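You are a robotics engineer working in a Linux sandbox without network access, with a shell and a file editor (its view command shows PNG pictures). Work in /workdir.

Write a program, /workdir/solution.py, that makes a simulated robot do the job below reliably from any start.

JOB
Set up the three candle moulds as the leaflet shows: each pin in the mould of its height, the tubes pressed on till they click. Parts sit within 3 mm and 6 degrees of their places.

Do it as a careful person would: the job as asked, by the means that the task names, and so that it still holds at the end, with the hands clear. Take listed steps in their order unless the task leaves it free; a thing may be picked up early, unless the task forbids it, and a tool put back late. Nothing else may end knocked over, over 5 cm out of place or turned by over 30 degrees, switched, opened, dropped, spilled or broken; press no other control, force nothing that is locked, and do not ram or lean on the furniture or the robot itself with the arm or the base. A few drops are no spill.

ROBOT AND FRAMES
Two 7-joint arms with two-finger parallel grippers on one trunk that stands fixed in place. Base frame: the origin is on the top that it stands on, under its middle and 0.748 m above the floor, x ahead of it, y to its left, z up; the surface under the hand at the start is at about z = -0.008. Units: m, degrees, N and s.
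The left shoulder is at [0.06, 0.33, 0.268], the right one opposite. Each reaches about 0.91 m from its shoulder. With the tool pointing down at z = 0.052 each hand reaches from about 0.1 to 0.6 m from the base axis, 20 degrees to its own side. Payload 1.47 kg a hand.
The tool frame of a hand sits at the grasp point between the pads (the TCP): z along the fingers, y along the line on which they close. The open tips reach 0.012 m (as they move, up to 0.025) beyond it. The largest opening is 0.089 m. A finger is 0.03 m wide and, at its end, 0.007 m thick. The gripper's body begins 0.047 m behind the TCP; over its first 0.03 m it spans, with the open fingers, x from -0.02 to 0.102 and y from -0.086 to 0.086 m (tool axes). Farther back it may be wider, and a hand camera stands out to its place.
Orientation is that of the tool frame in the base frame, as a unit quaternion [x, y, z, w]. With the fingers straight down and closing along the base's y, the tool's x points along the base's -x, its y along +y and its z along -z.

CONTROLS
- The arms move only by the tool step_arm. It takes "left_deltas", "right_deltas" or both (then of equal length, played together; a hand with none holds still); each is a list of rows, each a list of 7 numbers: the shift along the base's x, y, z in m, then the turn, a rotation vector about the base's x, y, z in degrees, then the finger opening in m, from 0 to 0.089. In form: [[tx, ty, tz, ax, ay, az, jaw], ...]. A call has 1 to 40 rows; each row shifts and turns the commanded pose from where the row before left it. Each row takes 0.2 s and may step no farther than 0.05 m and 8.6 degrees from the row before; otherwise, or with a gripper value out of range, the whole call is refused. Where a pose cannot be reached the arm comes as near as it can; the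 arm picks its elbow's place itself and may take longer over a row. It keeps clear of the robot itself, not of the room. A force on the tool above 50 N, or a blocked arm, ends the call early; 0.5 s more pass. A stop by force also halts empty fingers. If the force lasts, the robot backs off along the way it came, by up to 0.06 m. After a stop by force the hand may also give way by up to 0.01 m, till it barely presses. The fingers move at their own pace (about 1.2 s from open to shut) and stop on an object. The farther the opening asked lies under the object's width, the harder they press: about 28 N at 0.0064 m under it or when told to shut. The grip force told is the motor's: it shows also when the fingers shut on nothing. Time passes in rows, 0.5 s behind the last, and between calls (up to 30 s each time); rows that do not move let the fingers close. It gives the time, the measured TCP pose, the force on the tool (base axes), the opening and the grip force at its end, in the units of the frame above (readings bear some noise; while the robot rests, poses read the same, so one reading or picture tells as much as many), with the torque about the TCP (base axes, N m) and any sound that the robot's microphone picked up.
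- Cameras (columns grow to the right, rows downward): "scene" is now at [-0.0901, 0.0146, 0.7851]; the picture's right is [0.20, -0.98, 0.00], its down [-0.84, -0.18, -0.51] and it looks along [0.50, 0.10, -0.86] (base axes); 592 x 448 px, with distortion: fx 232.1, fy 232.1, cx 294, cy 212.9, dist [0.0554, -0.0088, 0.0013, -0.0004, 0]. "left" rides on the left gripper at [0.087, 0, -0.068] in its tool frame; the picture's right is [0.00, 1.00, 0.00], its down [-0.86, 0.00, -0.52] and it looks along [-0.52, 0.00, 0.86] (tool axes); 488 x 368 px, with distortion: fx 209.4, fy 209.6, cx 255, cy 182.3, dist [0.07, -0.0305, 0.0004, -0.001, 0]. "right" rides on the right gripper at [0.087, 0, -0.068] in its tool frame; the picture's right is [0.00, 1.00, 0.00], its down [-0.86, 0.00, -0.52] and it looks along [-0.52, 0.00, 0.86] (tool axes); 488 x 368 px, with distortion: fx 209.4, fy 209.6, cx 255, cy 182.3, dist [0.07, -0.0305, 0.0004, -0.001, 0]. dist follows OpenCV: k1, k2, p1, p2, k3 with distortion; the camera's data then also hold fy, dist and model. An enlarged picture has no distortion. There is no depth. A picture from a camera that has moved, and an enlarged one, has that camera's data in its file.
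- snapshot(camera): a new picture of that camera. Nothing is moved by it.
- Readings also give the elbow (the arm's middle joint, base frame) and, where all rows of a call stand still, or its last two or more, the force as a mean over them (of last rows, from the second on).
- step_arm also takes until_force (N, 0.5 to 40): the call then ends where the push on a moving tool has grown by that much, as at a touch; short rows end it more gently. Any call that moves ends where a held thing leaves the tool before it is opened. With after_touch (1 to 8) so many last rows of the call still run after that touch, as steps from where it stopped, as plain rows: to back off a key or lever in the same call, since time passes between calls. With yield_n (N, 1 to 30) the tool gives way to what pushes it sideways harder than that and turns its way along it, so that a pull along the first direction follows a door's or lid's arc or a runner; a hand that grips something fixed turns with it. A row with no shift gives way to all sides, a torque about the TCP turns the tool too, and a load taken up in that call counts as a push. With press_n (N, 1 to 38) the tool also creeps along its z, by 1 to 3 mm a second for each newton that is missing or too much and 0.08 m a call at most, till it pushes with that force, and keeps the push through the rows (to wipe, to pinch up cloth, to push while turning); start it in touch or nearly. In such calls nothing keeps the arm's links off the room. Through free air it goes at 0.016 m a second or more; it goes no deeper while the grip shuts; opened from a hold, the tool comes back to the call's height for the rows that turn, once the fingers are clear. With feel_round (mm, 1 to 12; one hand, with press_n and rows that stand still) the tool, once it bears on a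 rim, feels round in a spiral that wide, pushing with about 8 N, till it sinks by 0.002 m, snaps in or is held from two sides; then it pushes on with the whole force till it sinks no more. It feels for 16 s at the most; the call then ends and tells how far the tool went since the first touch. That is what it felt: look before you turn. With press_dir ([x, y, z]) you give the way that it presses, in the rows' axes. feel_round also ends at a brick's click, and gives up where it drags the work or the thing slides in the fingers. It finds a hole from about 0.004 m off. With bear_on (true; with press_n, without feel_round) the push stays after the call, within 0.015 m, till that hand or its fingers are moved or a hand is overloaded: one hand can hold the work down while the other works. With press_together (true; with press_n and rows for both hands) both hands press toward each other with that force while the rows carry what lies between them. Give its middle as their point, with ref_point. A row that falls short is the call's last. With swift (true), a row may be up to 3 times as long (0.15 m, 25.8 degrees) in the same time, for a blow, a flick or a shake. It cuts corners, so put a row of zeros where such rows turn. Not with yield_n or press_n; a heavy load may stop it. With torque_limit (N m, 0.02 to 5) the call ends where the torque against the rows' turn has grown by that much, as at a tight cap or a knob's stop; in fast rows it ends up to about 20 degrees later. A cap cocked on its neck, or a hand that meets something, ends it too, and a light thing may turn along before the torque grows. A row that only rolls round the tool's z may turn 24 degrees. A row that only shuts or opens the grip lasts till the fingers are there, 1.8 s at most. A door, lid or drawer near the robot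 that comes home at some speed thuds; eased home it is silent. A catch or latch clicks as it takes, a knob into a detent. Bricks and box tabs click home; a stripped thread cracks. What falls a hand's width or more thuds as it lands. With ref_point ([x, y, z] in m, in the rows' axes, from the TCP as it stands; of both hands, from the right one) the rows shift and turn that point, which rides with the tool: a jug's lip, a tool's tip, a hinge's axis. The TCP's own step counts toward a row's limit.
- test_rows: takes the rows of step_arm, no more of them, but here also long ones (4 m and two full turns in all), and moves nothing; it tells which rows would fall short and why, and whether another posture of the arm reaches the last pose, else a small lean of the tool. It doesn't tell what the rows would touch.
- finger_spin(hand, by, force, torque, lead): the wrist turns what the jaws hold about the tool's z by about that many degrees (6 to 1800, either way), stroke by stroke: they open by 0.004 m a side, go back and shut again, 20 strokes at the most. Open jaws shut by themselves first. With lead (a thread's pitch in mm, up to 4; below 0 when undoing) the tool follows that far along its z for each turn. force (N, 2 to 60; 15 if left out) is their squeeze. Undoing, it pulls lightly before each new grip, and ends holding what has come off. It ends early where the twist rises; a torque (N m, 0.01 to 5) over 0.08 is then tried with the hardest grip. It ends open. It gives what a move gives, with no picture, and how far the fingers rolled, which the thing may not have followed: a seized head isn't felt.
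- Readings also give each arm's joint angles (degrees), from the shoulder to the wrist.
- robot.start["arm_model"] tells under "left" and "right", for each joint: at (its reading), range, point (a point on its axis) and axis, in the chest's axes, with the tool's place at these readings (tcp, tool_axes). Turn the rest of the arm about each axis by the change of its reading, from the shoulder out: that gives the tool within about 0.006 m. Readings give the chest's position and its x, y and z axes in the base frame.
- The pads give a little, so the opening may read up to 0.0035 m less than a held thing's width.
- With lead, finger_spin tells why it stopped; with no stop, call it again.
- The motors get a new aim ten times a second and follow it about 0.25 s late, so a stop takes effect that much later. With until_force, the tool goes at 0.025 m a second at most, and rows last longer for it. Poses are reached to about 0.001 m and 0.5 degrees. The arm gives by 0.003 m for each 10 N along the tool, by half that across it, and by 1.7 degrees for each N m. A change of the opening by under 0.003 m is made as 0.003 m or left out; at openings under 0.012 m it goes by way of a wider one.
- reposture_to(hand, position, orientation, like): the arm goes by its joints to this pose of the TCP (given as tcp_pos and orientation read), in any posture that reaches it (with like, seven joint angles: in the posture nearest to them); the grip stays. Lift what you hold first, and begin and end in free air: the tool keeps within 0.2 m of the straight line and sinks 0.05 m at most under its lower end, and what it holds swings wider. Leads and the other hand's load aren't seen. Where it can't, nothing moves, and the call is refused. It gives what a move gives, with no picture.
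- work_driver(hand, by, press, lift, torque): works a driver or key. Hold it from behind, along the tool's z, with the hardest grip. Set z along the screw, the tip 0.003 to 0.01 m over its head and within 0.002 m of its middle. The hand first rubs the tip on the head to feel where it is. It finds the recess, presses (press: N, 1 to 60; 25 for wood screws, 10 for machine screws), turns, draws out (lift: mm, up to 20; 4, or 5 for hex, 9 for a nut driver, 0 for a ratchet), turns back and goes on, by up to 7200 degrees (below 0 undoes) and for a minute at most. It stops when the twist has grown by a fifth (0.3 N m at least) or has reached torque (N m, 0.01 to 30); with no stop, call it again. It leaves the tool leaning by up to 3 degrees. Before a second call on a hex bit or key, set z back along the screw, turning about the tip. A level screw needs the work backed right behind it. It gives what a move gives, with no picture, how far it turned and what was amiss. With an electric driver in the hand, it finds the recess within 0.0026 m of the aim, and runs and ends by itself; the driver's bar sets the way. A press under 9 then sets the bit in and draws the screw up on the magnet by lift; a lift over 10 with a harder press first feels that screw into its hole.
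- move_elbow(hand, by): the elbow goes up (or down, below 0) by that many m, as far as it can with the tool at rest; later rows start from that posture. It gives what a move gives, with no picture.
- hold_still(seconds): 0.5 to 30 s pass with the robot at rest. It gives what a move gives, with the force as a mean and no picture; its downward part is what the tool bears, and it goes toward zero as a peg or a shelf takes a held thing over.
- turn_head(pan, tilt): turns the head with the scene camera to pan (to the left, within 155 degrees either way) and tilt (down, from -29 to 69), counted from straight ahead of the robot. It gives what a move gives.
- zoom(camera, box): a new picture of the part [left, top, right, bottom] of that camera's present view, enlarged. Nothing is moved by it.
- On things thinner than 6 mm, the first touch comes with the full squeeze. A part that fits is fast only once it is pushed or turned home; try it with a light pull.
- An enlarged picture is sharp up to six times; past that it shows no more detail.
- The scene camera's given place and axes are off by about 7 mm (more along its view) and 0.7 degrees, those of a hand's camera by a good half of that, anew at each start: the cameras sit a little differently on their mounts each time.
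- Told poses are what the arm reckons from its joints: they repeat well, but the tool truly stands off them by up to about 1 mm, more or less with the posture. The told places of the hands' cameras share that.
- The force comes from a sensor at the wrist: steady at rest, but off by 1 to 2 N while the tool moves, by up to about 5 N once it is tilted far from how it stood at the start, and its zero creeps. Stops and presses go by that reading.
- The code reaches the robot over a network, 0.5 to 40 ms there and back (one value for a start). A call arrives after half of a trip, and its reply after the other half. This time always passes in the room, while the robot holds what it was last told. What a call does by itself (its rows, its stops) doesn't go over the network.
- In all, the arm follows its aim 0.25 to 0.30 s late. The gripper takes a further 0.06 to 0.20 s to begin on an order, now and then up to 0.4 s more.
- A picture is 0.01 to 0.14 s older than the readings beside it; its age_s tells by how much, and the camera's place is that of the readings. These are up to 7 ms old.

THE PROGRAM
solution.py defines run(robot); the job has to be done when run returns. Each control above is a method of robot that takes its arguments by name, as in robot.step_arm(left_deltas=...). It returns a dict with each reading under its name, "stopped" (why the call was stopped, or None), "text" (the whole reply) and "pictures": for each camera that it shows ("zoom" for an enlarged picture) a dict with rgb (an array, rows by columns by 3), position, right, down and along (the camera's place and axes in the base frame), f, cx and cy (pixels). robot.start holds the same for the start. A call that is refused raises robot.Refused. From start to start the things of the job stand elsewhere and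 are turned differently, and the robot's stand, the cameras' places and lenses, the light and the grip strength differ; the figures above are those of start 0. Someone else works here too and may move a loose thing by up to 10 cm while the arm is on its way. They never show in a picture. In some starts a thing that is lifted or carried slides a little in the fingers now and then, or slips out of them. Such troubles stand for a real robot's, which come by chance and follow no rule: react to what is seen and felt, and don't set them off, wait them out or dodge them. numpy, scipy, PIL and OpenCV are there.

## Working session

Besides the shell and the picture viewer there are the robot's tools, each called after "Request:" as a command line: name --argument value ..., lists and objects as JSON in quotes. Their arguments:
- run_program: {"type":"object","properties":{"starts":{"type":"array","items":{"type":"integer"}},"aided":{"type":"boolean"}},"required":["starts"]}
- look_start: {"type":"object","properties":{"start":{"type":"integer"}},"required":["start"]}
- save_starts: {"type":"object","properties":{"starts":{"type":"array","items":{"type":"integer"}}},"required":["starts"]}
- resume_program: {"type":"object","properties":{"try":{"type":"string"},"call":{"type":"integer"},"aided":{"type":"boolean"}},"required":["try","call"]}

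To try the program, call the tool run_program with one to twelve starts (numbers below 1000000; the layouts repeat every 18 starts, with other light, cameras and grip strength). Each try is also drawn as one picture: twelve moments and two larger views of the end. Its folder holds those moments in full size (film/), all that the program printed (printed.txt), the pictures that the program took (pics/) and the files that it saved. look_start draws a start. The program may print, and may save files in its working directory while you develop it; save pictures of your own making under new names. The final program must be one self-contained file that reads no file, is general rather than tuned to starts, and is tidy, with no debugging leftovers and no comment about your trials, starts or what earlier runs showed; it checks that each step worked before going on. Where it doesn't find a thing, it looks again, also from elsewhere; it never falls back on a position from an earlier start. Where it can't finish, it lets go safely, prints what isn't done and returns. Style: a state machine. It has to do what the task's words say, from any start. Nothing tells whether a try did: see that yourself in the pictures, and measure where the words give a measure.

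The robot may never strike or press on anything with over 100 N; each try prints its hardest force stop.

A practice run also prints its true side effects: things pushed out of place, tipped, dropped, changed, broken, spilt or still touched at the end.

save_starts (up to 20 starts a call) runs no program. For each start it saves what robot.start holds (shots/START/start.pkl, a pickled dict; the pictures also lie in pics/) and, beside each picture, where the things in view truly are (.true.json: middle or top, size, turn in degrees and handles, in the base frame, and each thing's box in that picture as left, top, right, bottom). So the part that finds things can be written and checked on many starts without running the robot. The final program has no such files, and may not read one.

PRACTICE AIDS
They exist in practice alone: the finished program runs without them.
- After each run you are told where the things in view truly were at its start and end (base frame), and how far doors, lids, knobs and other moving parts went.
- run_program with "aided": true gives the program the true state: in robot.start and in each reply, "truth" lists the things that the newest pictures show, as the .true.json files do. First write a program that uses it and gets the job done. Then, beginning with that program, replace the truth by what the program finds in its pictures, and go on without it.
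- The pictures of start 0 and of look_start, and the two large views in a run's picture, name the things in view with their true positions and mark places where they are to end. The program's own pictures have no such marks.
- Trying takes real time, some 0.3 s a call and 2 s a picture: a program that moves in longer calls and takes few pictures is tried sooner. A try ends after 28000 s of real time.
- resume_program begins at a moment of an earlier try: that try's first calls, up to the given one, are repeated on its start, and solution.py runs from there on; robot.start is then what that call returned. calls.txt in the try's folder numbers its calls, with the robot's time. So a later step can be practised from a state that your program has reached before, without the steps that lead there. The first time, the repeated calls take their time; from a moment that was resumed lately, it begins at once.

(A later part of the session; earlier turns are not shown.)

```bash
cd /workdir && cat src/e_bench.py
```

```text
# -------------------------------------------------------------------- bench

SEEN, PLAINLY_SEEN = 0.25, 0.4
REGION = 0.2
LEAFLET_HEIGHT, LEAFLET_SLOPE = 0.28, 0.7
SIDE_ROOM = 0.165
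TRAY_RIM = 13 * MM
CLEARANCE = 16 * MM


def gaps(boxes, pose, points):
    """The least distance from the points to each of a tool's boxes; below zero inside."""
    local = (points - pose.tcp) @ pose.axes
    beyond = np.maximum(boxes[:, None, 0] - local, local - boxes[:, None, 1])
    return (np.linalg.norm(np.maximum(beyond, 0), axis=2) + np.minimum(beyond.max(2), 0)).min(1)


def lowest(boxes, pose):
    """The height of the lowest corner of a tool's boxes."""
    return pose.tcp[2] + (boxes * pose.axes[2]).min(1).sum(1).min()


def apart(first, second):
    """The level distance between the middles of two things."""
    return length(flat(first.middle - second.middle))


def righted(part, table):
    """The part, no lower than the table, and made plumb if it nearly is."""
    part = part.facing(UP)
    plumb = UP * np.sign(part.axis[2])
    if angle(part.axis, plumb) < 6:
        return part.moved(0, swing(part.axis, plumb), part.foot if part.kind == "pin" else None)
    return part.moved(UP * max(table + min(part.radius, part.height / 2) - part.middle[2], 0))


class Bench:
    """What is known of the things on the table."""

    def __init__(self, arms):
        self.plate, self.stands, self.parts, self.mounted = None, [], {}, set()
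        self.table = 0.0
        self.back, self.sides = 0.35, np.array([-0.45, 0.45])  # Beyond these the room is not known to be free.
        self.columns = [(flat(arm.shoulder), 0.072) for arm in arms] + [([0.03, 0, 0], 0.05)]

    def things(self, but=None):
        parts = [part for part in self.parts.values() if not but or part.key != but.key]
        return parts + [stand for stand in self.stands if stand is not but]

    def loose(self):
        return [part for key, part in self.parts.items() if key not in self.mounted]

    def obstacles(self, inset=0.0):
        """Points on the things, and on the room round the robot's columns less an inset."""
        columns = [circle(radius - inset, z, 24) + foot for foot, radius in self.columns for z in steps(0, 0.32, 0.025)]
        return np.vstack(columns + [thing.hull for thing in filter(None, [self.plate, *self.things()])])

    def is_over_table(self, thing):
        """Whether a thing is over the free part of the table, in front of the robot and off its feet."""
        x, y, _ = thing.middle
        return (thing.hull[:, 2].min() > self.table - 4 * MM and x > 0.05 and self.sides[0] < y < self.sides[1]
                and all(length(flat(thing.middle - foot)) > radius + 0.03 for foot, radius in self.columns))

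    def off_plate(self, thing):
        """How far each of the thing's points lies outside the plate's border."""
        return (np.abs(self.plate.to_own(thing.hull)[:, :2]) - np.multiply(PLATE_HALF, MM)).max(1)

    def place(self, kind, size):
        """A part where the leaflet shows it."""
        height = {"ring": 0, "plug": 0, "pin": 7, "tube": 7, "cap": TUBE_LENGTH[size] - 1}[kind] * MM
        plate = self.plate
        return Thing(kind, size, plate.to_world(plate.shape.seats[size] + UP * height), plate.axes, plate.scale)

    def base(self, kind, size):
        """What a part goes on."""
        return self.place("ring", size) if kind == "plug" else self.parts["tube" if kind == "cap" else "plug", size]

    def sits(self, part, slack=1.0):
        """Whether a part is as the leaflet shows it. A pin leans in its plug till the cap is on."""
        place, part = self.place(*part.key), part.facing(UP)
        spin = wrap(heading(part.axes[:, 0]) - heading(place.axes[:, 0]), 180) if part.kind == "cap" else 0
        return (length(flat(part.foot - place.foot)) < 6 * MM and abs(part.middle[2] - place.middle[2]) < 2.5 * MM * slack
                and angle(part.axis, UP) < (9 if part.kind == "pin" else 4 * slack) and abs(spin) < 4)

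    def holders(self):
        """The things that a pin may stand in."""
        return [thing for thing in self.things() if thing.kind in ("stand", "plug") and thing.axis[2] > 0.9]

    def holder(self, part):
        if part.kind == "pin" and not part.lies:
            return next((holder for holder in self.holders() if apart(holder, part) < 0.01), None)
        return None

    def free_holders(self):
        taken = [self.holder(part) for part in self.parts.values()]
        return [holder for holder in self.holders() if holder not in taken]

    def free_stands(self):
        return [holder for holder in self.free_holders() if holder.kind == "stand"]

    def update(self, old, new):
        """Notes where a thing has been seen; a pin that stands in it goes with it."""
        for key, part in self.parts.items():
            if part is old:
                self.parts[key] = new
            elif part.kind == "pin" and old.kind in ("stand", "plug") and apart(part, old) < 0.01:
                self.parts[key] = part.moved(flat(new.middle - part.foot))
        self.stands = [new if stand is old else stand for stand in self.stands]

    def move_plate(self, plate):
        """Notes where the plate has been seen; what is mounted on it goes with it."""
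        for key in self.mounted:
            self.parts[key] = self.parts[key].moved(plate.foot - self.plate.foot, plate.axes @ self.plate.axes.T,
                                                    self.plate.foot)
        self.plate = plate
        self.table = plate.foot[2] - PLATE_THICKNESS * MM * plate.scale

    def sight(self, thing, views, reach=12 * MM, hiding=()):
        """The thing as the views show it near its last place, or None. It takes two views to tell its height."""
        spins = range(-20, 21, 10) if thing.lies else range(-80, 81, 20) if thing.kind == "cap" else [0]
        guesses = [thing.moved(0, turn(UP if thing.lies else thing.axis, spin)) for spin in spins]
        spacing = min(reach, 3 * MM)
        shift = 9 if reach > spacing else reach / MM
        tilt = FIXED if thing.kind not in KINDS else 3 if thing.lies or len(views) > 1 else 0.5
        firmness = freedom((shift, shift, 3 if len(views) > 1 else 0.3), (tilt, tilt, 20))
        best = search(guesses, level_shifts(reach, spacing), views, spacing, firmness, [*self.things(thing), *hiding], 2)[0]
        return best if best.score > SEEN else None

    def study(self, part, views):
        """The part as the views show it, however it lies and whatever it rests on; or None."""
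        def evidence(thing):
            edges = sum(len(view.visible_outline(thing, others)[0]) for view in views)
            return edges * (thing.score - SEEN) * (1.25 if thing is near else 1)

        holder = self.holder(part)
        if holder:
            return self.pin_in(holder, views) or self.pin_across(holder, part, views)
        near, others = self.sight(part, views), self.things(part)
        fits = [near, *(self.sight(guess, views, 3 * MM) for guess in tumble(part, views, others))]
        return max((thing for thing in fits if thing and self.is_over_table(thing)), key=evidence, default=None)

    def follow(self, part, views, reach):
        """Looks for a loose part near its last place, and tells whether it is there."""
        anchor = self.holder(part) or part
        seen = self.sight(anchor, views, reach)
        if seen:
            self.update(anchor, seen)
        return seen is not None

    def pin_in(self, holder, views, least=SEEN):
        """The pin that is seen to stand in a holder, or None.

        A pin mirrors what is round it and may seem to end early, so of two lengths that show plainly the longer counts.
        """
        floor = holder.to_world(UP * (7 * MM if holder.kind == "plug" else 0))
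        others = [thing for thing in self.things() if self.holder(thing) is not holder]
        pins = [standing_pin(size, floor, holder.scale, views, others) for size in range(3)]
        best = max(pins, key=lambda pin: (min(pin.score, 1.3 * SEEN), pin.size))
        return best if best.score > least else None

    def pin_across(self, holder, pin, views):
        """The pin as it is seen to lie across a holder or to lean on it, or None."""
        fallen = next(tumble(pin.moved(holder.top - pin.middle), views, self.things(pin)))
        return fallen if fallen.score > PLAINLY_SEEN and self.is_over_table(fallen) else None

    def is_threaded(self, cap, views):
        """Whether a cap is on its mould, with the tip of the pin seen to stand out of its hub."""
        place = self.place(*cap.key)
        pin = self.place("pin", cap.size).moved(flat(cap.foot - place.foot))
        return apart(cap, place) < 6 * MM and cap.axis[2] > 0.9 and end_contrast(pin, views, [cap]) > SEEN / 2

    def note_stands(self, centre, views):
        """Notes where the pins' stands are in the region round the centre."""
        free = self.free_stands()
        self.stands = [stand for stand in self.stands if stand not in free or length(flat(stand.foot - centre)) > REGION]
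        spots = flat(centre) + UP * (self.table + 3 * MM) + level_shifts(REGION - TILE / 2, TILE / 2)
        for stand in sweep("stand", 0, self.plate.scale, spots, views, tries=12):
            if stand.score > 0.85 * SEEN and all(apart(stand, other) > 0.02 for other in self.stands):
                self.stands.append(stand)

    def candidates(self, keys, centre, views, heights):
        """What looks like these parts in the region round the centre, at these heights over the table; best first."""
        spots = [spot for z in heights for spot in tiles(flat(centre) + UP * (self.table + z), REGION)]
        found = []
        if any(kind == "pin" for kind, _ in keys):
            self.note_stands(centre, views)
            found += filter(None, (self.pin_in(holder, views, SEEN / 2) for holder in self.free_holders()))
        for key in keys:
            if key[0] != "pin" or len(keys) == 1:
                found += [part for part in sweep(*key, self.plate.scale, spots, views, self.things()) if part.score > SEEN]
        found = [part for part in found if part.key in keys and self.is_over_table(part)]
        return sorted(found, key=lambda part: -part.score)

    def is_edge(self, pin):
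        """Whether what looks like a pin is in mid-air, or runs along the plate's border or the side of a tube."""
        aslant, outside = abs(wrap(heading(pin.axis) - heading(self.plate.axes[:, 0]), 90)), self.off_plate(pin)
        return (outside.min() > 0 and pin.hull[:, 2].min() > self.table + 0.022
                or pin.lies and aslant < 5 and np.median(np.abs(outside)) < 5 * MM
                or any(apart(pin, tube) < 1.4 * tube.radius and abs(pin.axis @ tube.axis) > 0.98
                       for tube in self.things() if tube.kind == "tube"))

    def is_new(self, part, refuted=()):
        """Whether a candidate is not just a known thing that looks much the same."""
        alike = ("plug", "cap") if part.kind in ("plug", "cap") else (part.kind,)
        if "plug" in alike and apart(part, self.place("ring", part.size)) < 0.01:
            return False
        if part.kind == "pin" and self.is_edge(part):
            return False
        return all(apart(part, other) > max(0.6 * (part.radius + other.radius), 0.01)
                   for other in [*self.parts.values(), *refuted] if other.kind in alike)

    def take_in(self, things):
        """Notes that there is room round these things."""
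        x, y, _ = np.transpose([thing.middle for thing in things])
        self.back = max(self.back, x.max() + 0.02)
        self.sides = np.array([min(self.sides[0], y.min() - SIDE_ROOM), max(self.sides[1], y.max() + SIDE_ROOM)])

    def room(self, boxes, pose):
        """How far the boxes keep from what stands behind the work, such as the leaflet, and from what stands beside it."""
        x, y, z = (pose.tcp + np.vstack([corners(box) for box in boxes]) @ pose.axes.T - UP * self.table).T
        behind, beside = self.back + LEAFLET_SLOPE * z - x, np.minimum(y - self.sides[0], self.sides[1] - y)
        return np.maximum([behind, beside], z - LEAFLET_HEIGHT).min(1)

    def standoff(self, point):
        """The point, moved off the surroundings and the robot's columns till a hand has room to look from there."""
        x, y, z = point
        point = np.array([min(x, self.back + LEAFLET_SLOPE * (z - self.table) - 0.045),
                          np.clip(y, *(self.sides + [0.11, -0.11])), z])
        for foot, radius in self.columns:
            away = flat(point - foot)
            point = point + unit(away) * max(radius + 0.13 - length(away), 0)
        return point

    def is_clear(self, boxes, poses):
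        """Whether the boxes pass well clear of everything in all the poses."""
        obstacles = self.obstacles(CLEARANCE)
        return all(lowest(boxes, pose) > self.table + 0.035 and self.room(boxes, pose).min() > 0
                   and gaps(boxes, pose, obstacles).min() > CLEARANCE for pose in poses)

    def awkwardness(self, hand, pose, jaw, obstacles):
        """A cost that grows near things, near poses that have failed, and with the twist of the wrist."""
        boxes = np.vstack([finger_boxes(jaw), BODY_BOXES])
        behind, beside = self.room(boxes, pose)
        if beside < 0:
            return np.inf
        crowding = np.exp(-np.maximum(gaps(boxes, pose, obstacles), -0.02) / (5 * MM))
        twist = abs(wrap(heading(pose.axes[:, 0]) - hand.arm.azimuth(pose.tcp)))
        return (crowding[:-len(BODY_BOXES)].sum() + 4 * crowding[-len(BODY_BOXES):].sum()
                + ramp(self.table - lowest(boxes, pose), -0.01, 0.02) * 3
                + 0.5 * np.exp(-behind / 0.015)
                + sum(3 * np.exp(-difference(pose, bad.at_height(pose.tcp[2])) / 25) for bad in hand.failed_poses)
                + (twist / 600) ** 2 + ramp(twist, 155, 168))


# ------------------------------------------------------------------- grasps

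class Grasp(NamedTuple):
    pose: Pose
    width: float
    opening: float


def end_grasp(part, axes, spare=16 * MM):
    """The grasp with these tool axes on the end of the part that faces the tool."""
    by_top = axes[:, 2] @ part.axis < 0
    width = 2 * part.scale * part.shape.solids[1, 1] if part.kind == "plug" and by_top else 2 * part.radius
    depth = 20 * MM if part.kind in ("pin", "tube") else 10.5 * MM * part.scale
    tips = part.top - part.axis * depth if by_top else part.foot + part.axis * depth
    return Grasp(Pose(tips, axes).backed(finger_reach(width)), width, width + spare)


def side_grasp(part, inset, roll, table, spare):
    """The grasp from above on a lying part, near its foot, which leaves its top to the other hand.

    With no roll the camera is beyond the foot.
    """
    width, point = 2 * part.radius, part.foot + part.axis * inset
    tips = point - UP * (5.5 * MM if part.kind == "pin" else np.clip(point[2] - table - TRAY_RIM, 4 * MM, 8 * MM))
    return Grasp(Pose(tips, pointing_down(heading(-part.axis) + roll)).backed(finger_reach(width)), width, width + spare)


def grasps(part, table):
    """The ways of taking a part from above."""
    part = righted(part, table)
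    spares = np.array([16, 11, 6] if part.kind != "pin" else [18, 9] if part.lies else [20]) * MM
    if not part.lies:
        upward = part.axis * np.sign(part.axis[2])
        lean = swing(UP, upward if angle(UP, upward) > 10 else UP)
        return [end_grasp(part, lean @ pointing_down(yaw), spare) for yaw in range(0, 360, 15) for spare in spares]
    ends = part, part.facing(-part.axis)
    insets = steps(max(part.height - 42 * MM, 5 * MM), (-6 if part.kind == "pin" else 5) * MM, 12 * MM)
    places = [(inset, 0) for inset in insets] + [(inset, 180) for inset in insets[-2:] if part.kind == "pin"]
    return [side_grasp(end, *place, table, spare) for end in ends for place in places for spare in spares]


def difference(first, second):
    """How far two poses are apart, in mm and degrees taken together."""
    return length(first.tcp - second.tcp) / MM + length(turn_between(first.axes, second.axes))


def descents(poses, rise):
    """For each pose, the way straight down to it."""
    return [(pose.shifted(UP * rise), pose) for pose in poses]


def placing(held, place, axes):
    """The pose, turned as little as may be from the axes, that brings a held part to the place."""
    axes = swing(axes @ held.axis, place.axis) @ axes
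    if held.kind == "cap":
        axes = turn(UP, wrap(heading(place.axes[:, 0]) - heading(axes @ held.axes[:, 0]), 180)) @ axes
    return Pose(place.foot - axes @ held.foot, axes)


def sight_load(hand, view):
    """Corrects, from a view, how the part sits between the hand's fingers. A pin is too thin for that."""
    load, (tcp, axes) = hand.load, hand.pose
    if load.kind == "pin":
        return
    pads = tcp + axes[:, 2] * 0.014
    firmness = freedom((2, 0.5, 1.5), (15, 3, 1) if hand.held.lies else (1, 3, 15), axes=axes)
    near = fit(load, [view], firmness, 2.5 * MM, pivot=pads)
    guesses = [load.moved(0, turn(axes[:, 1], tilt), pads) for tilt in range(-24, 25, 8)]
    shifts = grid(steps(-12, 12, 3), [0], steps(-6, 15, 3)) * MM @ axes.T
    slid = search(guesses, shifts, [view], 3 * MM, freedom((9, 0.5, 9), (1, 9, 15), axes=axes), tries=2)[0]
    best = slid if slid.score > 1.2 * near.score else near
    if best.score > SEEN:
        hand.held = hand.pose.to_tool(best)
```

```bash
cd /workdir && sed -n 1,420p src/f_job.py
```

```text
# ---------------------------------------------------------------------- job

SURVEYS_ALLOWED, SETBACKS_A_PART, SETBACKS_IN_ALL = 4, 10, 40
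PIN_HOPS = np.array([(0, 0), (2.5, 0), (-2.5, 0), (0, 2), (0, -2), (5, 0), (-5, 0), (7.5, 0), (-7.5, 0)]) * MM
KEYS = list(itertools.product(KINDS, range(3)))

# The middles of the regions that cover the table within the arms' reach.
MIDDLE, LEFT, RIGHT = grid([0.32], [0.1, 0.39, -0.22], [0])
REGIONS = np.vstack([MIDDLE, LEFT, RIGHT, grid([0.1, 0.48], [-0.1, 0.15], [0]), grid([0.2], [-0.4, 0.5], [0])])


class State(enum.Enum):
    RISE = enum.auto()
    SURVEY = enum.auto()
    CHOOSE = enum.auto()
    FIND = enum.auto()
    PICK = enum.auto()
    HAND_OVER = enum.auto()
    MOUNT = enum.auto()
    PRESS = enum.auto()
    VERIFY = enum.auto()
    LET_GO = enum.auto()
    FINAL_CHECK = enum.auto()
    WITHDRAW = enum.auto()
    DONE = enum.auto()


class Job:
    """The state machine. Each state is a method of the same name, which returns the next state."""

    def __init__(self, robot):
        self.hands = self.left, self.right = Hand(robot, "left"), Hand(robot, "right")
        self.bench = Bench([hand.arm for hand in self.hands])
        self.hand, self.key = self.left, None
        self.surveyed, self.sought, self.clicked, self.checked = False, set(), set(), set()
        self.last_seen, self.taken_from, self.vanished = {}, {}, collections.defaultdict(list)
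        self.setbacks, self.rejections = collections.Counter(), collections.Counter()

    def run(self):
        state = State.RISE
        while state is not State.DONE:
            try:
                state = getattr(self, state.name.lower())()
            except Exception as trouble:  # Whatever goes wrong, the hands have to let go safely.
                print(f"Setback in {state.name}: {trouble}.")
                self.setbacks[self.key] += 1
                if isinstance(trouble, Dropped):
                    self.last_seen[trouble.part.key] = trouble.part.middle
                state = {State.LET_GO: State.CHOOSE, State.WITHDRAW: State.DONE}.get(state, State.LET_GO)
        undone = [f"{SIZES[size]} {kind}" for kind, size in KEYS if (kind, size) not in self.bench.mounted]
        print(f"Not done: {', '.join(undone)}." if undone else "All three moulds are set up.")

    # Moving about

    def other(self, hand):
        return self.right if hand is self.left else self.left

    def nearer(self, point):
        return min(self.hands, key=lambda hand: abs(hand.arm.distance(point) - 0.38))

    def draw_back(self, hand):
        """Takes the hand up into free air."""
        raised = hand.pose.no_lower(0.2)
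        hand.move(raised, Pose(self.bench.standoff(raised.tcp), raised.axes))

    def park(self, hand):
        if not hand.parked:
            self.set_wrist(hand, PARKED)
            self.swing_over(hand, hand.arm.forward(PARKED)[0], PARKED)
            hand.parked = True

    def set_wrist(self, hand, posture):
        """Turns the wrist over, or back, if the posture needs that."""
        if is_turned_over(posture) != is_turned_over(hand.joints):
            for joints in WRIST_TURN if is_turned_over(posture) else WRIST_TURN[::-1]:
                self.swing_over(hand, hand.arm.forward(joints)[0], joints)

    def travel(self, hand, goal, *later):
        """Takes the hand to the goal, with the other one out of its way."""
        self.park(self.other(hand))
        self.cross(hand, goal, *later)

    def cross(self, hand, goal, *later):
        """Takes the hand to the goal, in a posture that also reaches the later poses."""
        posture = hand.arm.posture_for(goal, *later)
        if posture is None:
            raise OutOfReach(f"the {hand.side} hand does not reach {goal.tcp.round(2)}")
        hand.parked = False
        self.set_wrist(hand, posture)
        start = hand.pose
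        if difference(start, goal.at_height(start.tcp[2])) < 15:
            hand.move(start.no_lower(goal.tcp[2]), goal.no_lower(start.tcp[2]), goal)
        else:
            self.swing_over(hand, goal, hand.arm.solve(goal, posture))

    def crossing(self, hand, start, end):
        """The lowest clear height for a swing between two sets of joint angles, and the angles at its end; or None."""
        arm = hand.arm
        for height in np.arange(min(arm.forward(joints)[0].tcp[2] for joints in (start, end)), 0.42, 0.025):
            first, last = arm.lifted(start, height), arm.lifted(end, height)
            if first is None or last is None:
                break
            if self.bench.is_clear(hand.boxes(), (arm.forward(joints)[0] for joints in np.linspace(first, last, 28))):
                return height, last
        return None

    def swing_by(self, hand, stops, goal, joints):
        """Goes up, across by way of the stops' joint angles, and down."""
        route = [hand.joints, *stops, joints]
        crossings = [self.crossing(hand, *leg) for leg in zip(route, route[1:])]
        if not all(crossings):
            raise OutOfReach(f"the {hand.side} hand has no clear way to {goal.tcp.round(2)}")
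        for pose, (height, end) in zip([*(hand.arm.forward(stop)[0] for stop in stops), goal], crossings):
            if height > hand.pose.tcp[2] + 4 * MM:
                hand.move(hand.pose.at_height(height))
            hand.swing_to(pose.no_lower(height - 4 * MM), end)
        if hand.pose.tcp[2] > goal.tcp[2] + 2 * MM:
            hand.move(goal)

    def swing_over(self, hand, goal, joints):
        """Swings straight to the goal, or else by way of the middle of the table, where the hand is rolled."""
        try:
            self.swing_by(hand, [], goal, joints)
        except OutOfReach:
            self.draw_back(hand)
            station = WRIST_TURN[-1 if is_turned_over(joints) else 0]
            self.swing_by(hand, [np.r_[station[:6], end[6]] for end in (hand.joints, joints)], goal, joints)

    def enter(self, hand, ways, jaw):
        """Takes the hand to the first pose of the least awkward of the ways. Gives that way's last pose."""
        def cost(way):
            return (sum(self.bench.awkwardness(hand, pose, jaw, obstacles) for pose in way)
                    + length(turn_between(hand.pose.axes, way[0].axes)) / 1000)

        obstacles = self.bench.obstacles()
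        open_ways = (way for way in sorted(ways, key=cost) if cost(way) < np.inf and hand.arm.reaches(*way))
        for way in itertools.islice(open_ways, 4):
            with contextlib.suppress(OutOfReach):
                self.travel(hand, *way)
                return way[-1]
        raise OutOfReach(f"the {hand.side} hand does not get to {ways[0][0].tcp.round(2)}")

    # Looking about

    def overviews(self, hand, centre):
        """Views of a region from high up on three sides, each taken when it is asked for."""
        for side in (-100, 0, 100):
            try:
                self.travel(hand, hand.viewpoint(flat(centre), hand.arm.azimuth(centre) - side * hand.outward))
            except OutOfReach:
                continue
            yield hand.look(flat(centre), 2.3 * REGION)

    def close_views(self, hand, thing, rise=0.0):
        """Two views of a thing from different sides, with the tool just over it or by the rise higher.

        Where room is short the hand may stand off, unless the thing is then behind the fingers.
        """
        if not hand.held:
            hand.set_jaw(max(hand.jaw, 0.05))
        over = flat(thing.middle) + UP * (thing.hull[:, 2].max() + 0.05 + rise)
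        yaw, span = heading(hand.pose.axes[:, 0]), 0.07 + 0.7 * thing.height
        ways = [[Pose(spot, pointing_down(yaw + first + by)) for by in steps(0, last, 25)]
                for spot in (over, self.bench.standoff(over)) for first in range(0, 360, 20) for last in (100, -100)]
        ways = [way for way in ways if all((over - pose.tcp) @ pose.axes[:, 0] > -0.01 for pose in way)]
        second = self.enter(hand, ways, hand.width)
        view = hand.look(thing.middle, span)
        self.travel(hand, second)
        return [view, hand.look(thing.middle, span)]

    def locate_plate(self, hand):
        bench = self.bench
        known = [bench.plate.foot] if bench.plate else []
        level = bench.table + PLATE_THICKNESS * MM * bench.plate.scale if known else bench.table
        for centre in [*known, *(REGIONS + UP * level)]:
            for view in self.overviews(hand, centre):
                plate = find_plate([view], centre, bench.plate.scale if known else None)
                if plate:
                    bench.move_plate(plate.moved(UP * (level - plate.foot[2])))
                    return view
        raise Trouble("the plate is not to be seen")

    def calibrate(self, hand):
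        """Measures the plate, and how the hand's camera sits on its mount, by views from all round and a touch.

        The left hand goes first; the right hand's heights are then made to agree with it.
        """
        bench = self.bench
        views = [self.locate_plate(hand)]
        plate = rough = bench.plate
        bench.back = plate.foot[0] + 0.13
        azimuth = hand.arm.azimuth(plate.foot)

        def view_from(yaw, aside, height):
            spot = bench.standoff(plate.foot + attitude(azimuth) @ [0, aside, height])
            self.travel(hand, Pose(spot, pointing_down(azimuth + yaw)))
            return hand.look(plate.foot, 0.1 + 0.7 * height)

        hand.set_jaw(0.04)
        views += [view_from(*place) for place in ((-130, 0.05, 0.2), (0, 0, 0.16), (130, -0.05, 0.2))]
        plate = fit(plate, views, freedom((20, 20, 5), (FIXED, FIXED, 5), 0.05), 15 * MM, mount_error=hand.mount_error)
        between_rings = plate.to_world(plate.shape.seats[:2].mean(0)) + UP * finger_reach(hand.width)
        poses = [Pose(between_rings, pointing_down(heading(plate.axes[:, 0]) + by)) for by in (0, 180)]
        touch = self.enter(hand, descents(poses, 0.04), hand.width)
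        if not hand.feel(touch.backed(-0.025), pace=0.002):
            raise Trouble("the plate is not to be felt")
        plate = plate.moved(UP * (hand.pose.tcp[2] - between_rings[2]))
        hand.move(hand.pose.backed(0.04))
        hand.set_jaw(FULL_OPENING)
        views += [view_from(yaw, 0, 0.07) for yaw in (110, 0, -110)]
        plate = fit(plate, views, freedom((20, 20, FIXED), (FIXED, FIXED, 5), 0.05), 8 * MM, mount_error=hand.mount_error)
        if min(rate(plate, [view]) for view in views) < 2 * SEEN:
            hand.mount_error[:] = 0
            raise Trouble("the views of the plate disagree")
        if hand is self.right:
            hand.height_error += plate.foot[2] - rough.foot[2]
            plate = plate.moved(UP * (rough.foot - plate.foot))
        bench.move_plate(plate)
        hand.move(hand.pose.backed(0.12))

    def region_views(self, hand, centre):
        """Views of the region round the centre, by which the places of the loose parts there are checked."""
        hand.set_jaw(FULL_OPENING)
        views = list(self.overviews(hand, centre))
        if not views:
            raise OutOfReach(f"the {hand.side} hand cannot look at {centre.round(2)}")
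        for part in self.bench.loose() if len(views) > 1 else []:
            if length(flat(part.middle - centre)) < REGION and not self.bench.follow(part, views, 0.03):
                self.forget(part.key)
        return views

    def inspect(self, part):
        """The part as two close views show it near where it may be, or None."""
        return self.bench.study(part, self.close_views(self.nearer(part.middle), part, 0.025))

    def search_place(self):
        """Looks closely at the place where the wanted part belongs. Gives the part that is there, or None."""
        self.locate_plate(self.nearer(self.bench.plate.foot))
        return self.inspect(self.bench.place(*self.key))

    def search_region(self, centre, refuted):
        """Looks closely at what resembles the wanted part round the centre. Gives the part, or None."""
        bench = self.bench
        with contextlib.suppress(OutOfReach):
            views = self.region_views(self.nearer(centre), centre)
            candidates = bench.candidates([self.key], centre, views, [2 * MM, 12 * MM])
            for part in itertools.islice((part for part in candidates if bench.is_new(part, refuted)), 3):
                refuted.append(part)
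                seen = self.inspect(part)
                if seen and seen.score > PLAINLY_SEEN and bench.is_new(seen) and self.best_grasp(seen)[0] < np.inf:
                    return seen
        return None

    def forget(self, key):
        if key in self.bench.parts:
            self.last_seen[key] = self.bench.parts.pop(key).middle
        self.bench.mounted.discard(key)

    def note(self, seen):
        """Notes what is seen where the wanted part was sought, and tells whether it is that part.

        If it is another pin, the two have been taken for each other.
        """
        bench = self.bench
        self.forget(self.key)
        if not seen or seen.key in bench.mounted:
            return False
        mistaken = bench.parts.get(seen.key)
        if mistaken:
            bench.parts[self.key] = Thing(*self.key, mistaken.foot, mistaken.axes, mistaken.scale)
        bench.parts[seen.key] = seen
        return seen.key == self.key

    # States

    def rise(self):
        for hand in self.hands:
            hand.move(hand.pose.no_lower(0.33).shifted([-0.02, 0, 0]))
        return State.SURVEY

    def survey(self):
        """Finds the plate, then the parts on the trays beside it. A pin that is not made out is presumed in a free stand."""
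        bench = self.bench
        for hand in self.hands:
            self.calibrate(hand)
        for hand, centre, kinds in ((self.right, RIGHT, ("tube", "cap")), (self.left, LEFT, ("plug", "pin"))):
            keys = [key for key in KEYS if key[0] in kinds]
            self.last_seen.update(dict.fromkeys(keys, centre))
            for part in bench.candidates(keys, centre, self.region_views(hand, centre), [2 * MM]):
                if (part.score > PLAINLY_SEEN or bench.holder(part)) and bench.is_new(part):
                    bench.parts.setdefault(part.key, part)
        for key, stand in zip((key for key in KEYS if key[0] == "pin" and key not in bench.parts), bench.free_stands()):
            bench.parts[key] = Thing(*key, stand.foot, np.eye(3), stand.scale)
        bench.take_in([bench.plate, *bench.loose()])
        self.surveyed = True
        return State.CHOOSE

    def choose(self):
        """Takes the leaflet's steps in their order."""
        bench = self.bench
        if self.setbacks[None] >= SURVEYS_ALLOWED or sum(self.setbacks.values()) >= SETBACKS_IN_ALL:
            return State.WITHDRAW
        if not self.surveyed:
            return State.SURVEY
        undone = [key for key in KEYS if key not in bench.mounted]
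        given_up = {size for kind, size in undone if self.setbacks[kind, size] >= SETBACKS_A_PART}
        undone = [key for key in undone if key[1] not in given_up]
        if not undone:
            return State.FINAL_CHECK
        step = [key for key in undone if key[0] == undone[0][0]]
        missing = sorted((key for key in step if key not in bench.parts), key=lambda key: self.setbacks[key])
        step = [key for key in step if key in bench.parts]
        if missing and not (step and missing[0] in self.sought):
            self.key = missing[0]
            return State.FIND
        pressed = step[0][0] == "tube"
        placed = [key for key in step if bench.sits(bench.parts[key], 2.4 if pressed else 1) and self.rejections[key] < 3]
        if placed:
            self.key, self.hand = placed[0], self.nearer(bench.parts[placed[0]].foot)
            return State.PRESS if pressed else State.VERIFY
        self.key = min(step, key=self.rank)
        return State.PICK

    def rank(self, key):
        """What has fallen on the plate is taken first, then what lies most free."""
        part = self.bench.parts[key]
        in_the_way = self.bench.off_plate(part).min() < 0
        return self.best_grasp(part)[0] + self.setbacks[key] + 0.2 * part.size - 8 * in_the_way

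    def find(self):
        """Looks round the part's last place, then over the whole table. What has twice vanished from a spot is not it."""
        bench, last = self.bench, self.last_seen[self.key]
        pairs = itertools.combinations(self.vanished[self.key], 2)
        refuted = [first for first, second in pairs if apart(first, second) < 0.02]
        searches = [functools.partial(self.search_region, centre, refuted) for centre in (last, *REGIONS)]
        if length(flat(last - bench.place(*self.key).foot)) < 0.04:
            searches.insert(0, self.search_place)
        for look in searches:
            self.note(look())
            if self.key in bench.parts:
                return State.CHOOSE
        self.sought.add(self.key)
        self.setbacks[self.key] += 1
        raise Trouble(f"the {bench.place(*self.key)} is not to be seen")

    def grasp_cost(self, part, hand, grasp, obstacles):
        """How awkward a grasp is, with what is to follow.

        A standing pin is best taken so that the pads straighten it, a lying one so that it points
        away from the camera, and a cap so that there is room to put it on.
        """
        bench, place = self.bench, self.bench.place(*part.key)
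        mounting = hand if righted(part, bench.table).axis[2] > 0.75 else self.other(hand)
        cost = (bench.awkwardness(hand, grasp.pose, grasp.opening, obstacles) + hand.arm.distance(part.middle)
                + 5 * (mounting.arm.distance(place.foot) > 0.69))
        if bench.holder(part):
            cost += 0.03 * np.degrees(part.axis @ grasp.pose.axes[:, 0]) ** 2
        if part.lies and (part.middle - grasp.pose.tcp) @ grasp.pose.axes[:, 0] > 0.015:
            cost += 0.7
        if part.kind == "cap" and mounting is hand:
            goal = placing(grasp.pose.to_tool(part), place, grasp.pose.axes)
            cost += min(bench.awkwardness(hand, goal.rolled(by), grasp.opening, obstacles) for by in (0, 180))
        return cost

    def best_grasp(self, part):
        """The cost, the hand and the grasp of the easiest way to take a part."""
        obstacles = self.bench.obstacles()
        options = [(self.grasp_cost(part, hand, grasp, obstacles), hand, grasp)
                   for hand in self.hands if hand.arm.distance(part.middle) < 0.72
                   for grasp in grasps(part, self.bench.table)]
        for cost, hand, grasp in sorted(options, key=lambda option: option[0]):
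            if cost < np.inf and hand.arm.reaches(grasp.pose, grasp.pose.backed(0.11)):
                return cost, hand, grasp
        return np.inf, None, None

    def plan_grasp(self):
        part = self.bench.parts[self.key]
        _, hand, grasp = self.best_grasp(part)
        if hand is None:
            raise OutOfReach(f"no hand reaches the {part}")
        self.hand = hand
        return grasp

    def look_at_part(self, distance, rolls):
        """Looks at the part that is to be taken, and at its neighbours, with the hand rolled from the grasp."""
        bench, grasp = self.bench, self.plan_grasp()
        hand, part = self.hand, bench.parts[self.key]
        over = Pose(bench.standoff(grasp.pose.backed(distance).tcp), grasp.pose.axes)
        try:
            self.enter(hand, [[*map(over.rolled, steps(roll, 0, 27)), grasp.pose] for roll in rolls], grasp.opening)
        except OutOfReach:
            hand.failed_poses.append(grasp.pose)
            raise
        hand.set_jaw(max(grasp.opening, 0.06))
        view = hand.look(part.middle, 0.06 + 1.2 * distance)
        if not bench.follow(part, [view], 0.03):
            self.forget(self.key)
            self.vanished[self.key].append(part)
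            raise Trouble(f"the {part} is not where it was")
        for other in bench.loose():
            if other.key != self.key and view.shows((bench.holder(other) or other).hull).mean() > 0.7:
                bench.follow(other, [view], 0.03)
        return view

    def approach(self):
        """Looks at the part from the side and from over it, till both looks agree on where and how it lies."""
        bench = self.bench
        for least_spread, most_apart in ((45, 6 * MM), (45, 9 * MM), (25, 12 * MM), (0, 12 * MM)):
            views = [self.look_at_part(0.11, (80, -80))]
            before = bench.parts[self.key]
            views.append(self.look_at_part(0.045, [0]))
            part = bench.parts[self.key]
            if angle(*(flat(view.eye - part.middle) for view in views)) < least_spread:
                continue
            if not bench.holder(part):
                bench.update(part, bench.study(part, views) or part)
            if apart(before, part) < most_apart and bench.follow(bench.parts[self.key], views, 3 * MM):
                return views
```

```bash
cd /workdir && sed -n '421,$p' src/f_job.py
```

```text
        raise Trouble(f"the {before} does not lie still")

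    def pick(self):
        bench, views = self.bench, self.approach()
        holder = bench.holder(bench.parts[self.key])
        if holder and not self.note(bench.pin_in(holder, views)):
            raise Trouble(f"the {bench.place(*self.key)} is not in this {holder.kind}")
        grasp = self.plan_grasp()
        hand, part = self.hand, righted(bench.parts[self.key], bench.table)
        if difference(hand.pose, grasp.pose.backed(0.045)) > 10:
            self.travel(hand, grasp.pose.backed(0.045), grasp.pose)
        hand.set_jaw(grasp.opening)
        if hand.feel(grasp.pose.backed(0.045), grasp.pose):
            # The tips need room to swing in, but have to stay down on the table to get a lying pin.
            room = max(finger_reach(grasp.width) - finger_reach(grasp.opening), 0) + 0.3 * MM
            hand.move(hand.pose.backed(-MM if part.kind == "pin" else room))
        short = hand.pose.tcp[2] - grasp.pose.tcp[2] > (9 if part.kind == "pin" else 6) * MM
        if short or not hand.take(part, grasp.width):
            hand.failed_poses += [grasp.pose, grasp.pose.rolled(180)]
            hand.set_jaw(grasp.opening)
            hand.move(grasp.pose.backed(0.06))
            raise Trouble(f"the fingers did not get round the {part}")
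        self.forget(self.key)
        self.taken_from.setdefault(self.key, part.middle)
        self.rejections[self.key] = 0
        if part.kind == "cap" and bench.is_threaded(part, views):  # A snug cap would lift its mould.
            self.insert(hand, bench.base(*self.key), bench.place(*self.key))
            return State.VERIFY
        hand.move(hand.pose.backed(0.03), pace=0.01)
        return State.MOUNT if hand.held.axis[2] < -0.75 else State.HAND_OVER

    def meeting(self, giver, taker):
        """The giver's pose and the taker's grasp for passing the part on, as low as there is room."""
        bench = self.bench
        way = -1 if giver.held.axis[0] > 0.5 else 1
        axes = pointing_down(90 * way * giver.outward, -way * angle(UP, -giver.held.axis) / 2)
        for height, y, side in grid(steps(0.15, 0.3, 0.03), [bench.plate.foot[1] - 0.16, 0], [1, -1]):
            pose = Pose(np.array([0.33, y, bench.table + height]), axes)
            part = pose.to_world(giver.held)
            across = unit(np.cross(-part.axis, [side, 0, 0]))
            grasp = end_grasp(part, np.c_[np.cross(across, -part.axis), across, -part.axis])
            ways = (giver, [pose, pose.backed(0.09)]), (taker, [grasp.pose, grasp.pose.backed(0.11)])
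            if all(bench.is_clear(hand.boxes(), poses) and hand.arm.reaches(*poses) for hand, poses in ways):
                return pose, grasp
        raise OutOfReach("the hands cannot meet")

    def hand_over(self):
        """Passes a part that is held by its side or its foot to the other hand, which takes it by its top."""
        giver, taker = self.hand, self.other(self.hand)
        sight_load(giver, giver.look(giver.load.middle, 0.11))
        taker.set_jaw(2 * giver.held.radius + 20 * MM)
        pose, grasp = self.meeting(giver, taker)
        self.travel(giver, pose, pose.backed(0.09))
        self.cross(taker, grasp.pose.backed(0.11), grasp.pose)
        try:
            for distance in (0.07, 0.035):
                taker.move(grasp.pose.backed(distance))
                giver.rest()
                sight_load(giver, taker.look(giver.load.middle, 0.11))
                grasp = end_grasp(giver.load, swing(grasp.pose.axes[:, 2], -giver.load.axis) @ grasp.pose.axes)
            if taker.feel(grasp.pose.backed(0.03), grasp.pose) or not taker.take(giver.load, grasp.width):
                taker.set_jaw(grasp.opening)
                raise Trouble(f"the {taker.side} hand did not get hold of the {giver.held}")
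        except Trouble:
            taker.move(grasp.pose.backed(0.11))
            raise
        self.hand = taker
        giver.release()
        giver.move(pose.backed(0.09))
        taker.rest()
        return State.MOUNT

    def sight_base(self, hand, base, reach=MM):
        """Looks at the held part and at what it goes on, which it may hide. Gives the latter, or None if it is gone."""
        bench = self.bench
        view = hand.look((hand.load.middle + base.top) / 2, 0.09 + 0.5 * length(hand.load.top - base.top))
        sight_load(hand, view)
        seen = bench.sight(base, [view], reach, [hand.load])
        if seen:
            bench.update(base, seen)
            return seen
        return base if rate(bench.plate, [view], [*bench.things(), hand.load]) > 1.6 * SEEN and reach == MM else None

    def line_up(self, hand, base, place):
        """Brings the held part just over the base. Gives the base as it is seen from there, or None."""
        pin = self.bench.parts["pin", place.size] if place.kind in ("tube", "cap") else base
        nearest = placing(hand.held, place, hand.pose.axes)
        turns = range(0, 360, 180 if place.kind == "cap" else 15)
        poses = [placing(hand.held, place, turn(UP, by) @ nearest.axes) for by in turns]
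        goal = self.enter(hand, descents(poses, pin.top[2] - place.foot[2] + 0.03), hand.width + 16 * MM)
        base = self.sight_base(hand, base, 12 * MM)
        if not base:
            return None
        entry = flat(base.top) + UP * ((pin if place.kind == "cap" else base).top[2] + 7 * MM)
        hover = placing(hand.held, place.moved(entry - place.foot), goal.axes)
        if hand.feel(hover.no_lower(hand.pose.tcp[2]), hover, pace=0.005):
            raise Trouble(f"something is in the way of the {place}")
        return self.sight_base(hand, base)

    def thread(self, hand, tube, place):
        """Brings the cap's hub over the tip of the leaning pin, and with it to the middle of the tube.

        Gives the tube as it is seen from there, or None.
        """
        pin = self.bench.parts["pin", place.size]
        views = self.close_views(hand, pin.moved(UP * 0.4 * pin.height))
        foot = pin.foot + flat((self.bench.sight(tube, views, hiding=[hand.load]) or tube).foot - pin.foot)
        lean = flat(standing_pin(pin.size, foot, pin.scale, views, [tube]).top - foot)
        tube = self.line_up(hand, tube, place)
        if not tube:
            return None
        on_rim = placing(hand.held, place.moved(tube.top - place.foot), hand.pose.axes)
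        aside = on_rim.shifted(0.85 * lean + UP * 4 * MM)
        if hand.feel(aside.no_lower(hand.pose.tcp[2]), aside, on_rim.shifted(UP * 3 * MM), pace=0.002):
            hand.move(hand.pose.backed(0.02))
            raise Trouble(f"the {place} has missed its pin")
        return self.sight_base(hand, tube) or tube

    def insert(self, hand, base, place):
        """Lowers the held part on the base till it bears at the height of the place, and lets go."""
        slack = {"plug": 4.8, "pin": 6, "tube": 6, "cap": 3}[place.kind] * MM
        hover = hand.pose.tcp[2]
        for hop in PIN_HOPS if place.kind == "pin" else np.zeros((3, 2)):
            goal = placing(hand.held, place.moved(flat(base.top - place.foot)), hand.pose.axes)
            goal, unloaded = goal.shifted(flat(goal.axes[:, :2] @ hop)), hand.wrench
            below = goal.tcp[2] - 6 * MM
            touched = hand.feel(goal.no_lower(hover), goal.at_height(below), pace=0.002)
            if hand.pose.tcp[2] > goal.tcp[2] + slack:
                entered = max(hand.pose.tcp[2] - 4 * MM, goal.tcp[2] + slack - MM)
                if place.kind == "pin":
                    hand.push(unloaded, 7.0, entered)
                else:
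                    hand.edge_in(unloaded, entered)
                touched = hand.feel(hand.pose.at_height(below), pace=0.002)
            if touched and hand.pose.tcp[2] < goal.tcp[2] + slack:
                if place.kind == "plug":
                    hand.push(unloaded, 7.5, below - MM, twist=True)
                self.bench.parts[place.key] = hand.load.moved(UP * max(place.foot[2] - hand.load.foot[2], 0))
                hand.release()
                return hand.move(hand.pose.backed(0.045), pace=0.015)
            hand.move(hand.pose.no_lower(hover), pace=0.01)
            base = self.sight_base(hand, base) or base
        hand.move(hand.pose.backed(0.02))
        raise Trouble(f"the {place} does not go home")

    def mount(self):
        bench, hand, place = self.bench, self.hand, self.bench.place(*self.key)
        bring, clicks = self.thread if place.kind == "cap" else self.line_up, hand.clicks
        base = bring(hand, bench.base(*self.key), place)
        if not base:
            self.locate_plate(hand)
            place = bench.place(*self.key)
            base = bring(hand, bench.base(*self.key), place)
        if not base:
            base = bench.base(*self.key)
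            bench.mounted -= {base.key, ("pin", base.size)} if base.kind == "plug" else {base.key}
            raise Trouble(f"the {base} is not to be seen")
        self.insert(hand, base, place)
        if hand.clicks > clicks:
            self.clicked.add(self.key)
        return State.PRESS if place.kind == "tube" else State.VERIFY

    def press(self):
        """Presses a tube on with the fingertips on its rim, till it clicks."""
        hand, tube = self.hand, self.bench.parts[self.key].facing(UP)
        if self.key in self.clicked:
            return State.VERIFY
        jaw = 2 * tube.radius - 9 * MM
        yaw, clicks = heading(hand.pose.axes[:, 0]), hand.clicks
        tops = [Pose(tube.top, pointing_down(yaw + by)).backed(finger_reach(jaw)) for by in range(0, 360, 30)]
        top = self.enter(hand, descents(tops, 0.025), jaw)
        hand.set_jaw(jaw)
        unloaded = hand.wrench
        if hand.feel(top.backed(-8 * MM), pace=0.002) and hand.pose.tcp[2] < top.tcp[2] + 6 * MM:
            hand.push(unloaded, 39.0, top.tcp[2] - 14 * MM)
        hand.move(top.backed(0.025))
        if hand.clicks > clicks:
            self.clicked.add(self.key)
        return State.VERIFY

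    def verify(self):
        """Sees that the part sits as the leaflet shows; a tube has to sit very well if its click was not heard."""
        bench, part = self.bench, self.bench.parts[self.key]
        views = self.close_views(self.hand, part)
        seen, unheard = bench.study(part, views), part.kind == "tube" and self.key not in self.clicked
        if not (self.note(seen) and bench.sits(seen, 0.45 if unheard else 1)
                and (part.kind != "cap" or bench.is_threaded(seen, views))):
            self.clicked.discard(self.key)
            self.rejections[self.key] += 1
            raise Trouble(f"the {part} is not in its place")
        bench.parts[self.key] = seen.facing(UP).moved(UP * (bench.place(*self.key).middle - seen.middle))
        bench.mounted.add(self.key)
        return State.CHOOSE

    def let_go(self):
        """Sets down what a hand still holds, and draws the hand back."""
        for hand in self.hands:
            if hand.held:
                self.set_down(hand)
            if not hand.parked:
                self.draw_back(hand)
        return State.CHOOSE

    def set_down(self, hand):
        """Puts the held part back where it was taken from, or failing that straight down."""
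        bench, part, stands = self.bench, hand.held, self.bench.free_stands()
        try:
            if part.kind == "pin" and not part.lies and stands:
                place = Thing(*part.key, stands[0].foot, np.eye(3), part.scale)
                stand = self.line_up(hand, stands[0], place)
                if stand:
                    return self.insert(hand, stand, place)
            spot = self.taken_from[part.key]
            poses = [Pose(flat(spot - pointing_down(yaw) @ part.middle) + UP * (bench.table + part.hull[:, 2].max()),
                          pointing_down(yaw)) for yaw in range(0, 360, 30)]
            self.enter(hand, descents(poses, 0.05), hand.width + 16 * MM)
        finally:
            if hand.held:
                hand.move(Pose(hand.pose.tcp, swing(hand.pose.axes[:, 2], -UP) @ hand.pose.axes))
                hand.feel(hand.pose.at_height(bench.table))
                bench.parts[part.key] = hand.load
                hand.release()
                hand.move(hand.pose.backed(0.05))

    def final_check(self):
        """Looks once more at the top part of each mould."""
        for size in set(range(3)) - self.checked:
            self.checked.add(size)
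            built = [(kind, size) for kind in KINDS if (kind, size) in self.bench.mounted]
            if built and built[-1] != self.key:
                self.key = built[-1]
                return State.VERIFY
        return State.WITHDRAW

    def withdraw(self):
        for hand in self.hands:
            self.park(hand)
        return State.DONE


def run(robot):
    Job(robot).run()
```

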